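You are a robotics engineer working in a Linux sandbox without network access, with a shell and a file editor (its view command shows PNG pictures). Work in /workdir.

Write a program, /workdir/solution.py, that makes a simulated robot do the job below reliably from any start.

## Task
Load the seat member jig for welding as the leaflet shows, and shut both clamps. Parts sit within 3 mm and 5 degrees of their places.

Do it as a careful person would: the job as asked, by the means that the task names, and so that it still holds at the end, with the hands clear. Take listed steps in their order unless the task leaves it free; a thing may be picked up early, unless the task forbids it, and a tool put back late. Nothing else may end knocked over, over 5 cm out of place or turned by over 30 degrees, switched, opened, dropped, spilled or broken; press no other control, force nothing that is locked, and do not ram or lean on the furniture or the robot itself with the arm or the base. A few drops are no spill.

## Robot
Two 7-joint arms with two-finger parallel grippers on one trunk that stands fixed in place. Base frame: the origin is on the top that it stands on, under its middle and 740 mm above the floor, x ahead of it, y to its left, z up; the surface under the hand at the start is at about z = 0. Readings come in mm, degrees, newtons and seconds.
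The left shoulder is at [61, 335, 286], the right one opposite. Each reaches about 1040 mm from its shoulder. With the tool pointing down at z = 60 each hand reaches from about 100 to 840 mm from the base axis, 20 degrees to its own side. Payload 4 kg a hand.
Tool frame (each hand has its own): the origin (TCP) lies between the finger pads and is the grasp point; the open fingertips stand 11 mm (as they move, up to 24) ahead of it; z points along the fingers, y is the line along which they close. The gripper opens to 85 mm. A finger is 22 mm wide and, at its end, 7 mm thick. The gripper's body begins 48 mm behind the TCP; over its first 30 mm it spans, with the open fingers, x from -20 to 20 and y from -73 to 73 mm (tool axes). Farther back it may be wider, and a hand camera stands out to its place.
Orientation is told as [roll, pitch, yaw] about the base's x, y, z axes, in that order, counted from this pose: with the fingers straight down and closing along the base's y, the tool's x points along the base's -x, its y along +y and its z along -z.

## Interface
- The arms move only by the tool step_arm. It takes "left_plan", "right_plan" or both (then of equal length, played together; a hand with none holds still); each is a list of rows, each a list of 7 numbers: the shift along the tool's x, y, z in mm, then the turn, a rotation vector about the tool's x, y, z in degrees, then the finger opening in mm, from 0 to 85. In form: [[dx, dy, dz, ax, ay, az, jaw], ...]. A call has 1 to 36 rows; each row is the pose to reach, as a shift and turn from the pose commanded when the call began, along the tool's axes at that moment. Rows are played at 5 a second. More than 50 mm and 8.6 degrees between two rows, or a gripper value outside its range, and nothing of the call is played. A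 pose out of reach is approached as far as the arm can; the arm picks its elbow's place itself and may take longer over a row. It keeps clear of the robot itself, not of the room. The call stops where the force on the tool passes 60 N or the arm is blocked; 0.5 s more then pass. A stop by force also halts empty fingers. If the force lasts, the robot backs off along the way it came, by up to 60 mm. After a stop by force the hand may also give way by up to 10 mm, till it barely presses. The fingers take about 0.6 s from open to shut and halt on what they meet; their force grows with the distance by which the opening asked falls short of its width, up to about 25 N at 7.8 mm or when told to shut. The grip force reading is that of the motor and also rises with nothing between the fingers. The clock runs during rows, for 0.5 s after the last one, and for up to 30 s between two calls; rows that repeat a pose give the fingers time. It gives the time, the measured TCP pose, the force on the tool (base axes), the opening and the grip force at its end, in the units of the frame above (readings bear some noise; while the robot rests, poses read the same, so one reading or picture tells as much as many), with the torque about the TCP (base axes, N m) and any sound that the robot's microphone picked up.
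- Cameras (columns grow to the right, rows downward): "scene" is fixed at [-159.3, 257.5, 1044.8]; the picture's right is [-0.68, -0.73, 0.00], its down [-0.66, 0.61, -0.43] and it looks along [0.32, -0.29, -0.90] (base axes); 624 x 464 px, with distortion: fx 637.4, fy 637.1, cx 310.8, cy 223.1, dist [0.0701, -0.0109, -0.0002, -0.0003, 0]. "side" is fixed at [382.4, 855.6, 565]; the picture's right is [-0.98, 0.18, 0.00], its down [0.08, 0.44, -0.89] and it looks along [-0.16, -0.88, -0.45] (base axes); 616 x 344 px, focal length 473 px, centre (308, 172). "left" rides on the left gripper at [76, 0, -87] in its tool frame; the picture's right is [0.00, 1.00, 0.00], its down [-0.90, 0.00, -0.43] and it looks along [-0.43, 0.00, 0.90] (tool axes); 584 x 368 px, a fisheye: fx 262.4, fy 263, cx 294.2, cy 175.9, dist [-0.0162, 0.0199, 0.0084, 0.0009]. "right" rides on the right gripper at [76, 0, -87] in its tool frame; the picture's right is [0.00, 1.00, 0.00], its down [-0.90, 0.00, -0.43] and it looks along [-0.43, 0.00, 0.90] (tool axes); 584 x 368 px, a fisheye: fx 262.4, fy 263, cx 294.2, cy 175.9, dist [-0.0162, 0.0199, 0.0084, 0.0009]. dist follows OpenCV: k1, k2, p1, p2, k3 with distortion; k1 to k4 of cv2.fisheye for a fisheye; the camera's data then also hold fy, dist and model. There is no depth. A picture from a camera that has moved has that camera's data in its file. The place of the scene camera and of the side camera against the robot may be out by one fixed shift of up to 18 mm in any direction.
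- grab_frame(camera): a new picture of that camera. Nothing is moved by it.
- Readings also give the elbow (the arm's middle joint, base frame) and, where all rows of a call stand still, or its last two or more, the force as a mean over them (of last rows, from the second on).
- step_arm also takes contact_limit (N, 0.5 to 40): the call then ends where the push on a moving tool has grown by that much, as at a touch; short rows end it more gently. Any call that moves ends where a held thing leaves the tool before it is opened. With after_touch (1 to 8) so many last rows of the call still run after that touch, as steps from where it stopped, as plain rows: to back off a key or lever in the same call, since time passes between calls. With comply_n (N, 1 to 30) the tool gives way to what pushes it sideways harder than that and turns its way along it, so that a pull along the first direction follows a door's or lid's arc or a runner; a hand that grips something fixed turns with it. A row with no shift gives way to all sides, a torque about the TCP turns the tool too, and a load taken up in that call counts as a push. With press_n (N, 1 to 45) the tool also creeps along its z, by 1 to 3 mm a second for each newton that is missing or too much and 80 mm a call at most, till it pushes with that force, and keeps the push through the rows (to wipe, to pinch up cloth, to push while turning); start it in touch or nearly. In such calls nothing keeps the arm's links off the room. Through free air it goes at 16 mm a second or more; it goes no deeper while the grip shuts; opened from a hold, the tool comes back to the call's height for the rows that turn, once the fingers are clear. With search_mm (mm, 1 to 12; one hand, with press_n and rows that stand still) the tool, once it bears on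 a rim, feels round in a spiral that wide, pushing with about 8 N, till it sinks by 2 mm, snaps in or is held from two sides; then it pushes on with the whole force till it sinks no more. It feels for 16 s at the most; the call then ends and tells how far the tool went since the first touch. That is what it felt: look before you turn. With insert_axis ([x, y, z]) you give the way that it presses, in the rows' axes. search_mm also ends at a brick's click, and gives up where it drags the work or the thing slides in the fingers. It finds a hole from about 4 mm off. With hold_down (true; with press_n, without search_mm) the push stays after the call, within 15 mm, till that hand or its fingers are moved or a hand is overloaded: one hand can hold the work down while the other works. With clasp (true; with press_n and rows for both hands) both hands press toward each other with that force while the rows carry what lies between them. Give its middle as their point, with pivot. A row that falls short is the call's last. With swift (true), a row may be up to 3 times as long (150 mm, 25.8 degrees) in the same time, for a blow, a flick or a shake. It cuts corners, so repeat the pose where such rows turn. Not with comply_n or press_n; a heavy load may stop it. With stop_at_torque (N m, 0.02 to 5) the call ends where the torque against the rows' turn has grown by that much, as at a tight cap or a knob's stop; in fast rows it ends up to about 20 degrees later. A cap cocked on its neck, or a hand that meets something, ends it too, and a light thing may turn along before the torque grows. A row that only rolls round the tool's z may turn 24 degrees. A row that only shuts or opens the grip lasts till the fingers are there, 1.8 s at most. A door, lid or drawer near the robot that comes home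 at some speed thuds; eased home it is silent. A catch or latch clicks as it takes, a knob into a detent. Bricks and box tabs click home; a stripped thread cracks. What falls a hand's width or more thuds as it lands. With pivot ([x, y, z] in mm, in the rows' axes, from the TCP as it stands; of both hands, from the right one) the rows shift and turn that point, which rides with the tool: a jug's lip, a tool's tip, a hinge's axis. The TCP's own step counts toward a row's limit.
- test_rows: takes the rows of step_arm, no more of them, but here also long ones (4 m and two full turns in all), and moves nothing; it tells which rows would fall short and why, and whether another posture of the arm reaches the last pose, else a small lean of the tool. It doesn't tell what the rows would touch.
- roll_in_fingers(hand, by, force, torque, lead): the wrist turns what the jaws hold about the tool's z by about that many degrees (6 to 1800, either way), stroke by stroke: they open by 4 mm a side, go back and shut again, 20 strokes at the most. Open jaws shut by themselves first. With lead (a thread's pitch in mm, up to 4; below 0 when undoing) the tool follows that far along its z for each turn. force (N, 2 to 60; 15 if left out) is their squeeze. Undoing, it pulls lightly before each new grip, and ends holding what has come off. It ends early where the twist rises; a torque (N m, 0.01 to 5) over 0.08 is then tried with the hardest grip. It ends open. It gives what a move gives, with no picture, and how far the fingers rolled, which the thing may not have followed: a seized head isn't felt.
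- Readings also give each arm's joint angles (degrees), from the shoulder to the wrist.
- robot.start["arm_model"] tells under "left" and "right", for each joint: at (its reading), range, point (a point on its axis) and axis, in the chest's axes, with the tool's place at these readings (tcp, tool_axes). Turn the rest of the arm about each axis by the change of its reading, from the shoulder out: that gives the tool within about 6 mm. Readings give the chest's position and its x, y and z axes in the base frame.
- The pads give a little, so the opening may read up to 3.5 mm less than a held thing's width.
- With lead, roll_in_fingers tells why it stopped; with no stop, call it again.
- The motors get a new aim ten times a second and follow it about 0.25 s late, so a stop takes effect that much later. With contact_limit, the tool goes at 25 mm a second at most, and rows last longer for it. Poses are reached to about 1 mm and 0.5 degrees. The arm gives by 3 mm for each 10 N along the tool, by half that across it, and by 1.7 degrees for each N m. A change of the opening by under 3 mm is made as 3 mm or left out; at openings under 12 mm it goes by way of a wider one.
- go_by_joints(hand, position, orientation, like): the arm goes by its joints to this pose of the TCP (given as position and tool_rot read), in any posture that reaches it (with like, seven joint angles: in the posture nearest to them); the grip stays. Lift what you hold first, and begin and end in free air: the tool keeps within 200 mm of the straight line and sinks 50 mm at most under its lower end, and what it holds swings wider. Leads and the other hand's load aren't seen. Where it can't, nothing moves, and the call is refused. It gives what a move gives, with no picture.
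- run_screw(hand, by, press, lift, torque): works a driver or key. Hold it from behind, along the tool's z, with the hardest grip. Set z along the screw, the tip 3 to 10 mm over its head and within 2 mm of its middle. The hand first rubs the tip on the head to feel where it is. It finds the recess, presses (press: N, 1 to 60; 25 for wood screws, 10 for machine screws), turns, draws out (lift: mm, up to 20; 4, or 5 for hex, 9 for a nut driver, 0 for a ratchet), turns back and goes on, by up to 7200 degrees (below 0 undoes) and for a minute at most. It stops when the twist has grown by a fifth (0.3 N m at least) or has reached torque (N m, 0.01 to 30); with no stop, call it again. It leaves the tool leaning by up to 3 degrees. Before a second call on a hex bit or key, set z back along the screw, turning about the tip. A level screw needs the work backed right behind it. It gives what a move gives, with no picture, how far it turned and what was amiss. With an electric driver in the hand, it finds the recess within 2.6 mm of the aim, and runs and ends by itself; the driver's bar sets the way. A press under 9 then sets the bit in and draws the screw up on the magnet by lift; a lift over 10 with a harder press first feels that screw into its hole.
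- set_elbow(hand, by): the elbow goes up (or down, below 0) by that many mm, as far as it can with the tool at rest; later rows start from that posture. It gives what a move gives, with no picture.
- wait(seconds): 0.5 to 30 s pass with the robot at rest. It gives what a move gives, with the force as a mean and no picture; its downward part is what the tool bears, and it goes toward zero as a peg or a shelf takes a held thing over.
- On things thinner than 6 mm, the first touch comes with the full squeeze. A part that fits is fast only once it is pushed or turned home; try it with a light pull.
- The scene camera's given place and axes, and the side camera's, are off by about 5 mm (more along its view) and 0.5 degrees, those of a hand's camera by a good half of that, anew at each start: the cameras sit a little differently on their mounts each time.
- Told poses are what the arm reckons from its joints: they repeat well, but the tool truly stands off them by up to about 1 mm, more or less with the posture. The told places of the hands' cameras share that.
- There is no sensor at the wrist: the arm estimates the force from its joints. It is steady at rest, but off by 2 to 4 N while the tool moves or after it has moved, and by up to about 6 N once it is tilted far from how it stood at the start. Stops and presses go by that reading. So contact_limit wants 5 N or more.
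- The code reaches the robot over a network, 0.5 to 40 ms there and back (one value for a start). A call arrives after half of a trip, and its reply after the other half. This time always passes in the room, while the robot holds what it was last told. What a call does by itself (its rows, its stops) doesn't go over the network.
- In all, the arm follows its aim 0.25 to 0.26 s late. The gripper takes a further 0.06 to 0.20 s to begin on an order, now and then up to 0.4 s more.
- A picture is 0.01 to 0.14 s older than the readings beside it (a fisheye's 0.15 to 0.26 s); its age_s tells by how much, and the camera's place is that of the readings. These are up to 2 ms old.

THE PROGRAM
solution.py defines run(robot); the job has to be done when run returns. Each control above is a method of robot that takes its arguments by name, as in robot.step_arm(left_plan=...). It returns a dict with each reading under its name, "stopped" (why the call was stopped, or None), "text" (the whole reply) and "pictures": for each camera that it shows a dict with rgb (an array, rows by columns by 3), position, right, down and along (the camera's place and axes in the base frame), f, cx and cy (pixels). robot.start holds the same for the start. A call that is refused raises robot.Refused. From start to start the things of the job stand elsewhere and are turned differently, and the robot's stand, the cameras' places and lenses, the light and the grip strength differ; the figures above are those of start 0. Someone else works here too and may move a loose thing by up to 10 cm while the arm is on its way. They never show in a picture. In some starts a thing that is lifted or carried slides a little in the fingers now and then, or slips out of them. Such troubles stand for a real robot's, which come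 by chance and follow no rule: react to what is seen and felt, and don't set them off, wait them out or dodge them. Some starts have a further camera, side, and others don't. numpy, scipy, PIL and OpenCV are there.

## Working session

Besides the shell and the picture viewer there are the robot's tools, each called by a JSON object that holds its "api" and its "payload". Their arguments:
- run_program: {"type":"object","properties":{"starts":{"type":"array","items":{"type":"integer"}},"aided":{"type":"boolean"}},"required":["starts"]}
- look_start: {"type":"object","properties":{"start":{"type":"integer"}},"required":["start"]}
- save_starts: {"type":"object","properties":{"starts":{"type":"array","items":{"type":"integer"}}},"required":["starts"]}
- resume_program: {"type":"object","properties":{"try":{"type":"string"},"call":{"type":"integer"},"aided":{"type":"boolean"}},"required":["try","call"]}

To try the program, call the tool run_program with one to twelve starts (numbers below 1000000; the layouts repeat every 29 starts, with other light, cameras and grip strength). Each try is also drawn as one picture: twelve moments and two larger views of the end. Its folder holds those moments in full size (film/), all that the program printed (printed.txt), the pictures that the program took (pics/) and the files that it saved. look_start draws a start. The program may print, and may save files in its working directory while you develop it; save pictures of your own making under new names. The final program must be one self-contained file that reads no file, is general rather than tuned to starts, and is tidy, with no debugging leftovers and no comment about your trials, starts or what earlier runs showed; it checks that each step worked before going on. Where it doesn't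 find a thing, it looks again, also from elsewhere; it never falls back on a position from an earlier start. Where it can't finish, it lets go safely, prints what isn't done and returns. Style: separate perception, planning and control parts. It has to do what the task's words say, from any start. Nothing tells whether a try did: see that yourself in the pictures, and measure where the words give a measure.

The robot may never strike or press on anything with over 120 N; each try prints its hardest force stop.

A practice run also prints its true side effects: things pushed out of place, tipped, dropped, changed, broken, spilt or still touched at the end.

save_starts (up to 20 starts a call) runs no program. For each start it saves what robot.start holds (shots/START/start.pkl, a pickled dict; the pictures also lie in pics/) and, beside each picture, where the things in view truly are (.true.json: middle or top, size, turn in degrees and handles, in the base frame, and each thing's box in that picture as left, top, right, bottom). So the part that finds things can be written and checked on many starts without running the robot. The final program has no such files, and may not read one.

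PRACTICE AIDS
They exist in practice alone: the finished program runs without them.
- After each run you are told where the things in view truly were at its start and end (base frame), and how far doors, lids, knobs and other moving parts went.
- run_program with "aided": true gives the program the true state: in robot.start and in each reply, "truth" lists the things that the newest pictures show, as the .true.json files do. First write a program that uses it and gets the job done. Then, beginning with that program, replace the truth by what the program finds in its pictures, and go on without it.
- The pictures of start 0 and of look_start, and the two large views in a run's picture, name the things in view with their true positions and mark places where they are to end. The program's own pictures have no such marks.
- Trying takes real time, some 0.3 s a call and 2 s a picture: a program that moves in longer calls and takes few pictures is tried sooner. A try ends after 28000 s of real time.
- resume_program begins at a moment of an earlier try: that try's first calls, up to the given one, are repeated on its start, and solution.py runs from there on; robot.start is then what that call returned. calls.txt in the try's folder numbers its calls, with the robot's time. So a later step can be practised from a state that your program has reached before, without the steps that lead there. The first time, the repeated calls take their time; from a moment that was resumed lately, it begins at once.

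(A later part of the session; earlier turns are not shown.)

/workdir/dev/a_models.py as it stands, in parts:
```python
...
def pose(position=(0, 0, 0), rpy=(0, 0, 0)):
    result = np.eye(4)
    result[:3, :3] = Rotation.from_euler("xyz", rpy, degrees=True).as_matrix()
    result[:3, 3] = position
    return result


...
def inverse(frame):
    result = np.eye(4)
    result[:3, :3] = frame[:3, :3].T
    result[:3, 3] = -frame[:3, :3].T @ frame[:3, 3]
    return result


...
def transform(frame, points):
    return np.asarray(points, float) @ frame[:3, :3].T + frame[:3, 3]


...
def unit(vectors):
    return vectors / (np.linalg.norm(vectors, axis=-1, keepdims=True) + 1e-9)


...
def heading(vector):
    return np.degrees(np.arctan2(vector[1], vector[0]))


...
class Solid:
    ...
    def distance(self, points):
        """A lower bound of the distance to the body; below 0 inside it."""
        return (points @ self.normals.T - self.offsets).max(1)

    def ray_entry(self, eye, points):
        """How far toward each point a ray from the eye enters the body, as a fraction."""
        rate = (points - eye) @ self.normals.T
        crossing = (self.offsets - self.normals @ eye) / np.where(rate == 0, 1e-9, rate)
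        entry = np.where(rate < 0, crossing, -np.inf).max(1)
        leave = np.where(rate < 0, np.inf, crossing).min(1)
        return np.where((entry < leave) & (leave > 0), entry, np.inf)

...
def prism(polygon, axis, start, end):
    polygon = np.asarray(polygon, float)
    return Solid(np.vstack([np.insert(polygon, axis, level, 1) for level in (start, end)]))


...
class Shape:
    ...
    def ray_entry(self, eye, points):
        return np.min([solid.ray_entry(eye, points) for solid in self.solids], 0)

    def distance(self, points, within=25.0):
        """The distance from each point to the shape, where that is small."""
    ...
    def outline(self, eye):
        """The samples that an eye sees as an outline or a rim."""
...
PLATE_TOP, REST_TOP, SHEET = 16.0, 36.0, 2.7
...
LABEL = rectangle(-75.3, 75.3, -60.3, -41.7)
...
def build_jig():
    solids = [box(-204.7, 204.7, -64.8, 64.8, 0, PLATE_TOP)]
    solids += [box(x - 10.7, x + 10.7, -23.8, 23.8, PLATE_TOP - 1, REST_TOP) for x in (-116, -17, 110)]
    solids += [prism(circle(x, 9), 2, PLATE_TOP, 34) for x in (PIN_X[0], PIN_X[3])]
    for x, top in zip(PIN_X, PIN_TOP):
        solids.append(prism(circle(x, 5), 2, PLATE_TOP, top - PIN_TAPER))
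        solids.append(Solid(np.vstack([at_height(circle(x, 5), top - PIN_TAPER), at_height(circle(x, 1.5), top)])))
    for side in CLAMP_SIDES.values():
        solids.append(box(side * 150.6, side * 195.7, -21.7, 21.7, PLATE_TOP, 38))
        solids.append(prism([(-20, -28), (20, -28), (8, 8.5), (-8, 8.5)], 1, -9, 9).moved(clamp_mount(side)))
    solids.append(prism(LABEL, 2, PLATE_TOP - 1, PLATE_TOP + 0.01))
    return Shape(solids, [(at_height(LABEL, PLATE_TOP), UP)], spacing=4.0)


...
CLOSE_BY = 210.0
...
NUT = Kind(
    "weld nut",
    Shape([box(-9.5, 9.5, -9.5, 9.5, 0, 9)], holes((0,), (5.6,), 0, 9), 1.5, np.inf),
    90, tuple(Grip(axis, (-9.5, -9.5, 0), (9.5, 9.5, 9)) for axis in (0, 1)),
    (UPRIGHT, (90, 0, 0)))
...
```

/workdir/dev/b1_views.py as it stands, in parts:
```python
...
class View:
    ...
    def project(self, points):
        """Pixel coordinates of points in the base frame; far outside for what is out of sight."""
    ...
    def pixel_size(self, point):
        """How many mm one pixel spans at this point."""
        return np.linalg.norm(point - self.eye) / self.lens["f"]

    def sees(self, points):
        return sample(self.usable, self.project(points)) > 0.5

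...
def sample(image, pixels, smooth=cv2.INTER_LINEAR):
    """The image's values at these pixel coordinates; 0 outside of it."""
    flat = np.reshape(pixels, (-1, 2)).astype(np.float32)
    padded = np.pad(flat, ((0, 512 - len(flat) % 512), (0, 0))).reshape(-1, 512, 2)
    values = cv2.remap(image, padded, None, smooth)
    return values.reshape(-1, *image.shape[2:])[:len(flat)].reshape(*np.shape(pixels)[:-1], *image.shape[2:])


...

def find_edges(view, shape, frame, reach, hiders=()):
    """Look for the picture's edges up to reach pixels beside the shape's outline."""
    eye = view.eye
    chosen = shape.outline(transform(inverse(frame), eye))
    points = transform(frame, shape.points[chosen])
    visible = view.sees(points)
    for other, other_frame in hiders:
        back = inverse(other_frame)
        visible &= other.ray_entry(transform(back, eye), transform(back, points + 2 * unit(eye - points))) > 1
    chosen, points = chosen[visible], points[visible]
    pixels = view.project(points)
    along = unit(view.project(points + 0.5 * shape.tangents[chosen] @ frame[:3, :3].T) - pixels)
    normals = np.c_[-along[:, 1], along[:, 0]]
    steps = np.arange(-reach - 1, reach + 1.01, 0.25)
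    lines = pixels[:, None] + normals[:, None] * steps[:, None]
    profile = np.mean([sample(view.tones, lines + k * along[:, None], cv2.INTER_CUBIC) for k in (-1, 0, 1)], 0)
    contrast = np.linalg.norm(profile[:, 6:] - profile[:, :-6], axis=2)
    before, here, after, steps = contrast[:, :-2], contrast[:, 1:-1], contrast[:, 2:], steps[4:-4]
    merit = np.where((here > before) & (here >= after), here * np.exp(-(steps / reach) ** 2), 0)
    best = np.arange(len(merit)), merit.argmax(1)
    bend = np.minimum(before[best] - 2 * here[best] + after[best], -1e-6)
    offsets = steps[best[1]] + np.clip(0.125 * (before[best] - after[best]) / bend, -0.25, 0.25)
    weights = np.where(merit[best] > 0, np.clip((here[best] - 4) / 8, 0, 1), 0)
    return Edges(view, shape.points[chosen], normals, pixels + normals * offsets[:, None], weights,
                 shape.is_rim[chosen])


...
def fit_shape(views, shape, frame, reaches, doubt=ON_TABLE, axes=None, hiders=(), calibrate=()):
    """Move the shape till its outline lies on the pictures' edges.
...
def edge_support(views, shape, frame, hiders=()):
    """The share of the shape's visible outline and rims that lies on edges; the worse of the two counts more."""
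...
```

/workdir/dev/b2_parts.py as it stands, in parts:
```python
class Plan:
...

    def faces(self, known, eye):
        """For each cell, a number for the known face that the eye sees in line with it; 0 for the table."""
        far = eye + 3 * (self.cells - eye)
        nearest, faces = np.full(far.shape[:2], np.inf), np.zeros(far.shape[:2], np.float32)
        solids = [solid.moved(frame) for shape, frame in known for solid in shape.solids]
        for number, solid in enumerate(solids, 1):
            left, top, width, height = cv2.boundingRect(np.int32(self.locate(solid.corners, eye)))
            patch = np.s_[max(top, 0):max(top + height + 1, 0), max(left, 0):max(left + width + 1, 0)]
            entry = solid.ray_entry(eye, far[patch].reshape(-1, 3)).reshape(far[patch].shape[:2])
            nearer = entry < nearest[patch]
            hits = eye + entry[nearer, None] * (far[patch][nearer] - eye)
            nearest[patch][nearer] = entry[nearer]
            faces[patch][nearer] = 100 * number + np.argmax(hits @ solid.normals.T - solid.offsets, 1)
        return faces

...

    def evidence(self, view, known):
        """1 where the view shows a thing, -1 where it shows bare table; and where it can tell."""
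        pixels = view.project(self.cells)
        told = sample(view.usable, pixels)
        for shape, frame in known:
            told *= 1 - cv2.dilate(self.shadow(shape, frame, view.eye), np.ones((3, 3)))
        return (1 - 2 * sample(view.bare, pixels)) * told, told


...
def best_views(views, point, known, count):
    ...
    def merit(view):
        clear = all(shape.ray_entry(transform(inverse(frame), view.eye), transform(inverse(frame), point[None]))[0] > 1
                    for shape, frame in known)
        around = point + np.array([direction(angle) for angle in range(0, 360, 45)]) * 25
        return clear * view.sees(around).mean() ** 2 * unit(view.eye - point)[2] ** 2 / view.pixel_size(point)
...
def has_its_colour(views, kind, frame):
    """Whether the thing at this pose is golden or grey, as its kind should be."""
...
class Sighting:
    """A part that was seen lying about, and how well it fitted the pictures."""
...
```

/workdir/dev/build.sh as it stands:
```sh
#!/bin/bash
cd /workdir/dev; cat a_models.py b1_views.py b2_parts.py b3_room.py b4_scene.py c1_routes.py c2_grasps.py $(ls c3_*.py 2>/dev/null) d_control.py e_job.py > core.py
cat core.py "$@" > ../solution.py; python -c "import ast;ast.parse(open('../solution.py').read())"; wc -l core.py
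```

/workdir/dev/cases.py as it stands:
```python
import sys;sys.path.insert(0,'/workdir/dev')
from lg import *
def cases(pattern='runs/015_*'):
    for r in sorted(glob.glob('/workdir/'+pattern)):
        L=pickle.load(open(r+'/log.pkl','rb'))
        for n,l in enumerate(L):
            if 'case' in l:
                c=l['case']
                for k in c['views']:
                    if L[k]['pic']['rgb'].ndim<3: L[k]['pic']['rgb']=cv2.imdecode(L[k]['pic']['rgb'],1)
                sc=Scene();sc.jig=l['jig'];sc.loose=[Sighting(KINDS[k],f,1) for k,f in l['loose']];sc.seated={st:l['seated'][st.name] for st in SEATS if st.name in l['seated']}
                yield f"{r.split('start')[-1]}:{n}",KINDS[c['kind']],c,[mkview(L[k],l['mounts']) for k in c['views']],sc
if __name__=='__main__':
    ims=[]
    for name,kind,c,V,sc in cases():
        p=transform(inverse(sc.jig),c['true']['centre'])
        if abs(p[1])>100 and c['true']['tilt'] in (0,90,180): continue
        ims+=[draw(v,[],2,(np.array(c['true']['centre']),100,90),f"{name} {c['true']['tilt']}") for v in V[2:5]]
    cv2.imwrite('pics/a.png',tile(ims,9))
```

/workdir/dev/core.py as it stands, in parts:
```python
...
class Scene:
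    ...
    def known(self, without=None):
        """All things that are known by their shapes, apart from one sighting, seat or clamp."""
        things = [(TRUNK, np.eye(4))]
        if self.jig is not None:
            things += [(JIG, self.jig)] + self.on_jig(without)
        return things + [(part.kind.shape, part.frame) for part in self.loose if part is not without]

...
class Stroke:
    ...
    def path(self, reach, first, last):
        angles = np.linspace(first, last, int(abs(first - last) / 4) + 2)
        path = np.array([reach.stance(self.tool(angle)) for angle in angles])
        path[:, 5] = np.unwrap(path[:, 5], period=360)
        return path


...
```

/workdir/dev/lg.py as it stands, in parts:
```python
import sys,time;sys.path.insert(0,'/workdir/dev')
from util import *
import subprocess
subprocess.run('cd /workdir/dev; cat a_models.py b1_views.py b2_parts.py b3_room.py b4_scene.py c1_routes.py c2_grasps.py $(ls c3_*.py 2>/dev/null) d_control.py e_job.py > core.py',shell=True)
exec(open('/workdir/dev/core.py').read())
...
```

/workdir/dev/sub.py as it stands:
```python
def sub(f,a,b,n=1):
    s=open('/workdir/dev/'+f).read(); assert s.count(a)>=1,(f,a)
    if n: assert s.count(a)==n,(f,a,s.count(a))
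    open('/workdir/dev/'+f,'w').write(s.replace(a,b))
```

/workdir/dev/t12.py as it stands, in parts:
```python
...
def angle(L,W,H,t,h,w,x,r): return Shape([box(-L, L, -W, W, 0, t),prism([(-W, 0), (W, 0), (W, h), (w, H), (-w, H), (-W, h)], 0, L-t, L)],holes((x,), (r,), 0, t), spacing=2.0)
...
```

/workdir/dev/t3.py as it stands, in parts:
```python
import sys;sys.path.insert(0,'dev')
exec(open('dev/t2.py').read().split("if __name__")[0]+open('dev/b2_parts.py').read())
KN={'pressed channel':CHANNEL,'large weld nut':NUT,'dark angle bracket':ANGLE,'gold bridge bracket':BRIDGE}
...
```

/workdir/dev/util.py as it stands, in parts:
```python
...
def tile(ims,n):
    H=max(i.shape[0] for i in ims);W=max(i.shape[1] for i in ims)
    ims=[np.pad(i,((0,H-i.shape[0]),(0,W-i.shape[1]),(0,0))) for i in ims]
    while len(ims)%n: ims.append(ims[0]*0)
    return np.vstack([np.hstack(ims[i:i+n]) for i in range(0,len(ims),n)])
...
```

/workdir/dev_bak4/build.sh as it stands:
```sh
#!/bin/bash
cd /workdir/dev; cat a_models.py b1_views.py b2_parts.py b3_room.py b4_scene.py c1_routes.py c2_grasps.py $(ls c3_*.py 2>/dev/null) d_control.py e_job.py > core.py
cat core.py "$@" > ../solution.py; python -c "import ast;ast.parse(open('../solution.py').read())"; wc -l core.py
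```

View /workdir/pics/a.png

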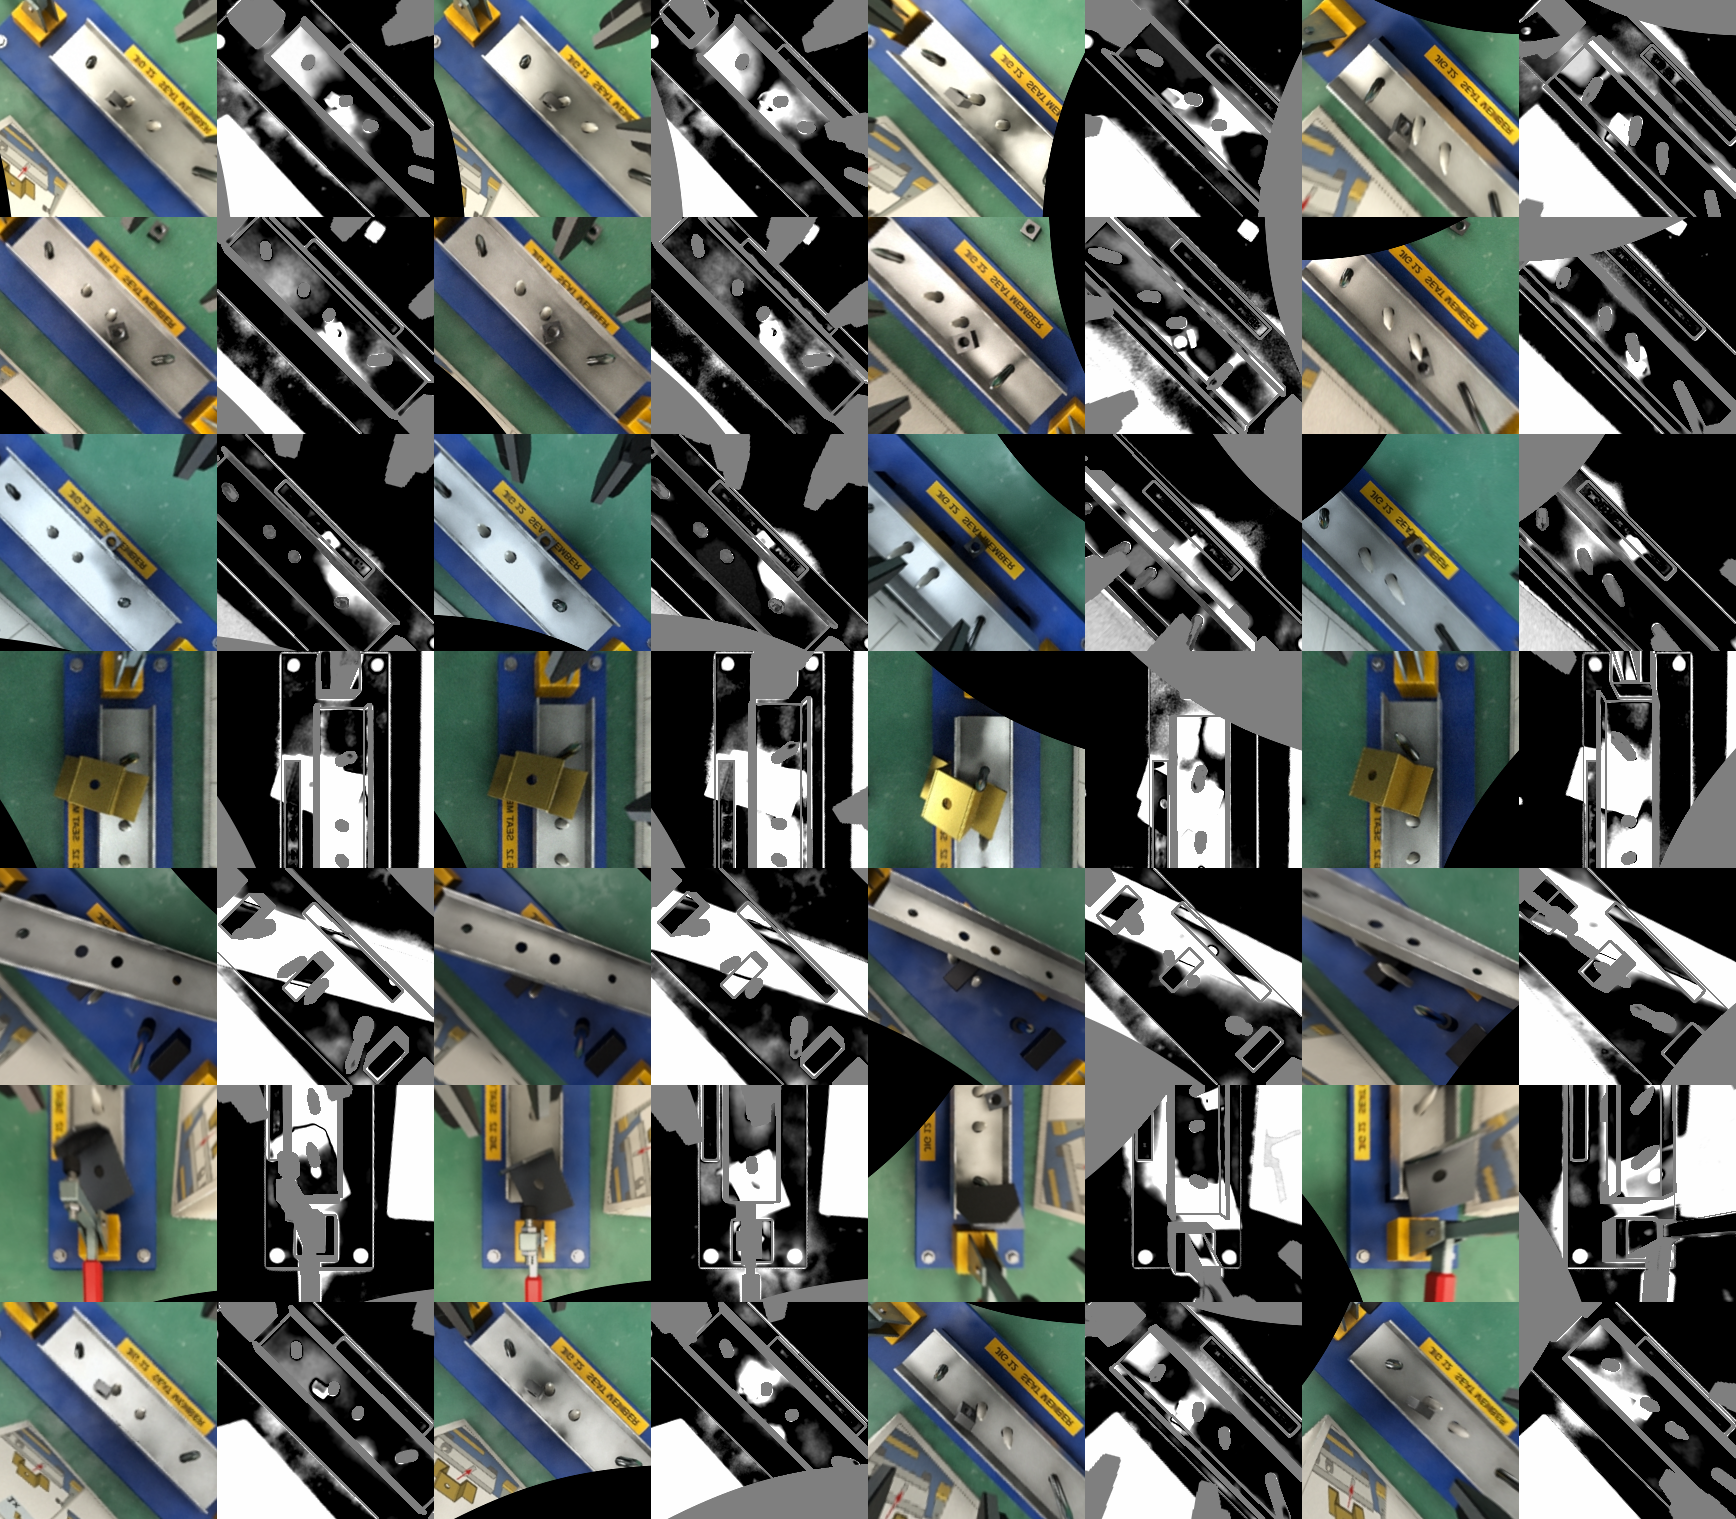

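```bash
cd /workdir && python - <<'E'
import sys,re;sys.path.insert(0,'/workdir/dev')
from sub import sub
s=open('dev/b2_parts.py').read()
a=s.index('    def faces(self');b=s.index('    def evidence(self')
s=s[:a]+s[b:];open('dev/b2_parts.py','w').write(s)
sub('a_models.py','''    solids.append(prism(LABEL, 2, PLATE_TOP - 1, PLATE_TOP + 0.01))
''','')
E
cat > dev/b2b_fallen.py <<'E'


def strange_edges(view, known):
    """The sharp edges that no known thing accounts for, as complex numbers of twice their normals' angles."""
    sharp = cv2.GaussianBlur(view.tones, (0, 0), 0.7) - cv2.GaussianBlur(view.tones, (0, 0), 2.5)
    across, down = (cv2.Sobel(sharp, cv2.CV_32F, *order) for order in ((1, 0), (0, 1)))
    slopes = np.sum((across + 1j * down) ** 2, 2)
    smooth = np.uint8(np.clip(cv2.GaussianBlur(view.tones, (0, 0), 0.7), 0, 255))
    chosen = (cv2.Canny(smooth, 12, 20, L2gradient=True) * cv2.erode(view.usable, np.ones((5, 5))) > 0).astype(np.uint8)
    for shape, frame in known:
        points = transform(frame, shape.points)
        visible = is_unhidden(view.eye, points, known)
        ends = points[visible, None] + [[-2.0], [2.0]] * (shape.tangents[visible] @ frame[:3, :3].T)[:, None]
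        cv2.polylines(chosen, list(np.int32(np.round(view.project(ends)))), False, 0, 2)
    return chosen * np.clip((np.sqrt(abs(slopes)) - 6) / 12, 0, 1) * slopes / (abs(slopes) + 1e-9)


def even_directions(count):
    """So many directions, spread evenly over the sphere."""
    z, turn = np.linspace(1, -1, count), np.pi * (3 - np.sqrt(5)) * np.arange(count)
    return np.c_[np.sqrt(1 - z * z) * np.cos(turn), np.sqrt(1 - z * z) * np.sin(turn), z]


def edge_volumes(views, cells, step, directions, known):
    """For each direction and cell, how well the views bear out a strange edge that runs there that way."""
    total, count = np.zeros((len(directions), *cells.shape[:3]), np.float32), np.zeros(cells.shape[:3], np.float32)
    for view in views:
        blur = 0.75 * step / view.pixel_size(cells.mean((0, 1, 2)))
        edges = strange_edges(view, known)
        pixels = view.project(cells)
        real, imaginary = (sample(cv2.GaussianBlur(np.float32(part), (0, 0), blur), pixels) * 2.5 * blur
                           for part in (edges.real, edges.imag))
        found = np.complex64((real - 1j * imaginary) / np.maximum(np.hypot(real, imaginary), 1))
        rates = np.complex64([(view.project(cells + axis) - pixels) @ (1, 1j) for axis in np.eye(3)])
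        for volume, along in zip(total, np.float32(directions)):
            seen = np.tensordot(along, rates, 1) ** 2
            volume += np.maximum(-(found * seen).real / (abs(seen) + 0.05), 0)
        count += sample(view.usable, pixels)
    return total / np.maximum(count, len(views) / 2)


def fallen_guesses(views, kind, centre, spread, known, count):
    """The best few rough poses of a part that may lie in any way, by trying all turns at all places."""
    shape, step = kind.shape, min(kind.shape.radius / 7, 6.0)
    border, size = int(shape.radius / step) + 2, (int(FALLEN_HEIGHT / step) + 1, *[2 * int(spread / step) + 1] * 2)
    corner = np.r_[centre[:2] - spread, 0.0]
    cells = corner + step * (np.moveaxis(np.indices(np.add(size, 2 * border))[::-1], 0, -1) - border)
    directions = even_directions(140)[:70]
    volumes = edge_volumes(views, cells, step, directions, known)
    eye, guesses = np.mean([view.eye for view in views], 0) - centre, []
    for up, yaw in itertools.product(even_directions(260), range(0, 360, 12)):
        if heading(up) % 360 >= kind.period or kind is NUT and up[2] < -0.1:
            continue
        turn = pose(rpy=(0, 0, yaw)) @ pose(rpy=(0, -np.degrees(np.arccos(up[2])), 0)) @ pose(rpy=(0, 0, -heading(up)))
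        chosen = shape.outline(shape.middle + 0.7 * CLOSE_BY * unit(eye) @ turn[:3, :3])
        chosen = chosen[np.linspace(0, len(chosen) - 1, 48).astype(int)]
        offsets = np.round(transform(turn, shape.points[chosen] - shape.middle) / step).astype(int) + border
        nearest = abs(transform(turn, shape.tangents[chosen]) @ directions.T).argmax(1)
        scores = np.zeros(size, np.float32)
        for (x, y, z), k in zip(offsets, nearest):
            scores += volumes[k, z:z + size[0], y:y + size[1], x:x + size[2]]
        scores[:max(0, int(-transform(turn, shape.corners - shape.middle)[:, 2].min() / step - 0.5))] = 0
        middle = corner + step * np.array(np.unravel_index(scores.argmax(), size))[::-1]
        guesses.append((scores.max() / len(chosen), pose(middle) @ turn @ pose(-shape.middle)))
    return sorted(guesses, key=lambda guess: -guess[0])[:count]


FALLEN_HEIGHT = 75.0
ANY_WAY = np.array([20.0, 20.0, 20.0, 20.0, 20.0, 20.0])


def find_fallen(views, kind, centre, spread, known):
    """A part that has fallen near a place and may lie in any way, also on the jig; None if none is seen."""
    sightings = []
    for match, rough in fallen_guesses(views, kind, centre, spread, known, 60):
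        frame = fit_shape(views, kind.shape, rough, (6, 4, 3, 2, 2), ANY_WAY, hiders=known)
        points = transform(frame, kind.shape.points)
        gap = min(points[:, 2].min(), *(shape.distance(transform(inverse(other), points)).min() for shape, other in known))
        sightings.append(Sighting(kind, frame, edge_support(views, kind.shape, frame, known)))
        sightings[-1].info = (round(float(match), 2), round(gap, 1), has_its_colour(views, kind, frame), len(sightings))
    return sorted(sightings, key=lambda sighting: -sighting.score)
E
python - <<'E'
import sys;sys.path.insert(0,'/workdir/dev')
from sub import sub
sub('b1_views.py','''    visible = view.sees(points)
    for other, other_frame in hiders:
        back = inverse(other_frame)
        visible &= other.ray_entry(transform(back, eye), transform(back, points + 2 * unit(eye - points))) > 1
''','''    visible = view.sees(points) & is_unhidden(eye, points, hiders)
''')
sub('b1_views.py','''def find_edges(view''','''def is_unhidden(eye, points, hiders):
    """For each point, whether none of these pairs of shape and pose stands between it and the eye."""
    before, unhidden = points + 2 * unit(eye - points), np.ones(len(points), bool)
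    for shape, frame in hiders:
        unhidden &= shape.ray_entry(transform(inverse(frame), eye), transform(inverse(frame), before)) > 1
    return unhidden


def find_edges(view''')
sub('b2_parts.py','''        clear = all(shape.ray_entry(transform(inverse(frame), view.eye), transform(inverse(frame), point[None]))[0] > 1
                    for shape, frame in known)
''','''        clear = is_unhidden(view.eye, point[None], known)[0]
''')
sub('build.sh','b2_parts.py','b2_parts.py b2b_fallen.py');sub('lg.py','b2_parts.py','b2_parts.py b2b_fallen.py')
E
cat > dev/t29.py <<'E'
import sys;sys.path.insert(0,'dev')
from cases import *
ims=[]
for name,kind,c,V,sc in cases():
    if name not in sys.argv[1:]: continue
    for v in V[2:5]:
        e=strange_edges(v,sc.known());u=v.project(c['true']['centre']).astype(int)
        im=cv2.cvtColor(np.uint8(np.dstack([np.angle(e)%(2*np.pi)*90/np.pi,np.full(e.shape,160),abs(e)*255])),cv2.COLOR_HSV2BGR)
        for x in (np.uint8(v.rgb[:,:,::-1]),im): ims.append(cv2.resize(np.pad(x,((100,100),(100,100),(0,0)))[u[1]+20:u[1]+180,u[0]:u[0]+200],None,fx=1.5,fy=1.5))
cv2.imwrite('pics/a.png',tile(ims,6))
E
python dev/t29.py 30:23 34:30 38:30 39:48 48:40 52:23
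```

```text
(no output)
```

View /workdir/pics/a.png

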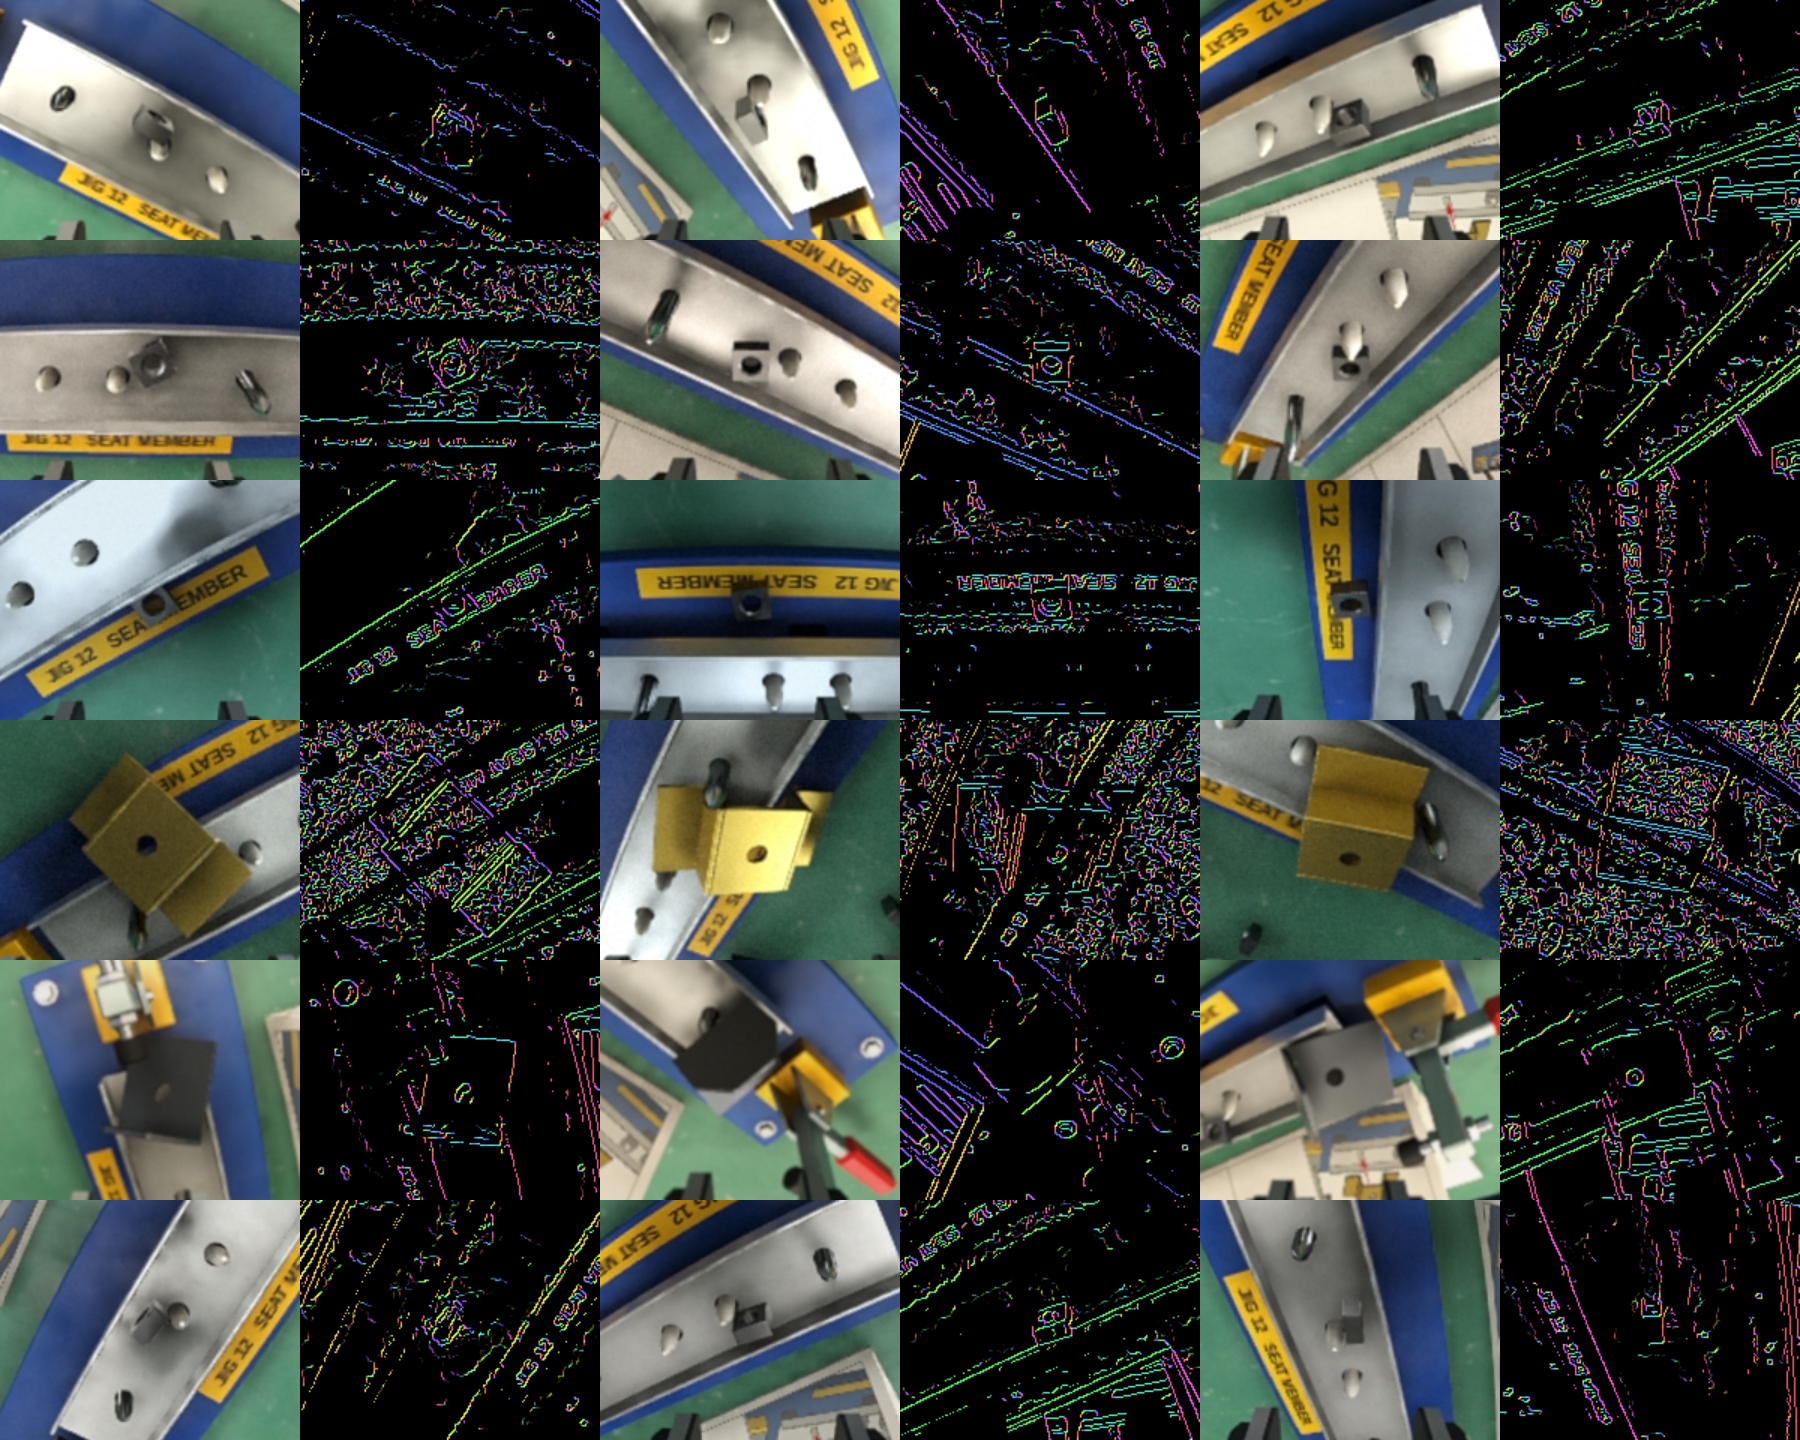

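```bash
cd /workdir; ls dev; wc -l dev/[a-e]*.py; cat dev/build.sh
```

```text
a_models.py
b1_views.py
b2_parts.py
b2b_fallen.py
b3_room.py
b4_scene.py
build.sh
c1_routes.py
c2_grasps.py
c3_clamps.py
cases.py
core.py
d_control.py
e1.py
e2.py
e3.py
e_job.py
e_survey.py
fitcore.py
jigpar.pkl
jigpar2.pkl
lg.py
lib0.py
m1.py
m2.py
sub.py
t1.py
t10.py
t11.py
t12.py
t13.py
t14.py
t15.py
t16.py
t2.py
t20.py
t21.py
t22.py
t23.py
t24.py
t25.py
t26.py
t27.py
t28.py
t29.py
t3.py
t4.py
t5.py
t6.py
t7.py
t8.py
t9.py
util.py
z_debug.py
z_dropdata.py
   388 dev/a_models.py
   233 dev/b1_views.py
   216 dev/b2_parts.py
    81 dev/b2b_fallen.py
    41 dev/b3_room.py
    83 dev/b4_scene.py
   247 dev/c1_routes.py
   182 dev/c2_grasps.py
    45 dev/c3_clamps.py
    19 dev/cases.py
  2090 dev/core.py
   164 dev/d_control.py
    14 dev/e1.py
    42 dev/e2.py
    18 dev/e3.py
   410 dev/e_job.py
    53 dev/e_survey.py
  4326 total
#!/bin/bash
cd /workdir/dev; cat a_models.py b1_views.py b2_parts.py b2b_fallen.py b3_room.py b4_scene.py c1_routes.py c2_grasps.py $(ls c3_*.py 2>/dev/null) d_control.py e_job.py > core.py
cat core.py "$@" > ../solution.py; python -c "import ast;ast.parse(open('../solution.py').read())"; wc -l core.py
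```

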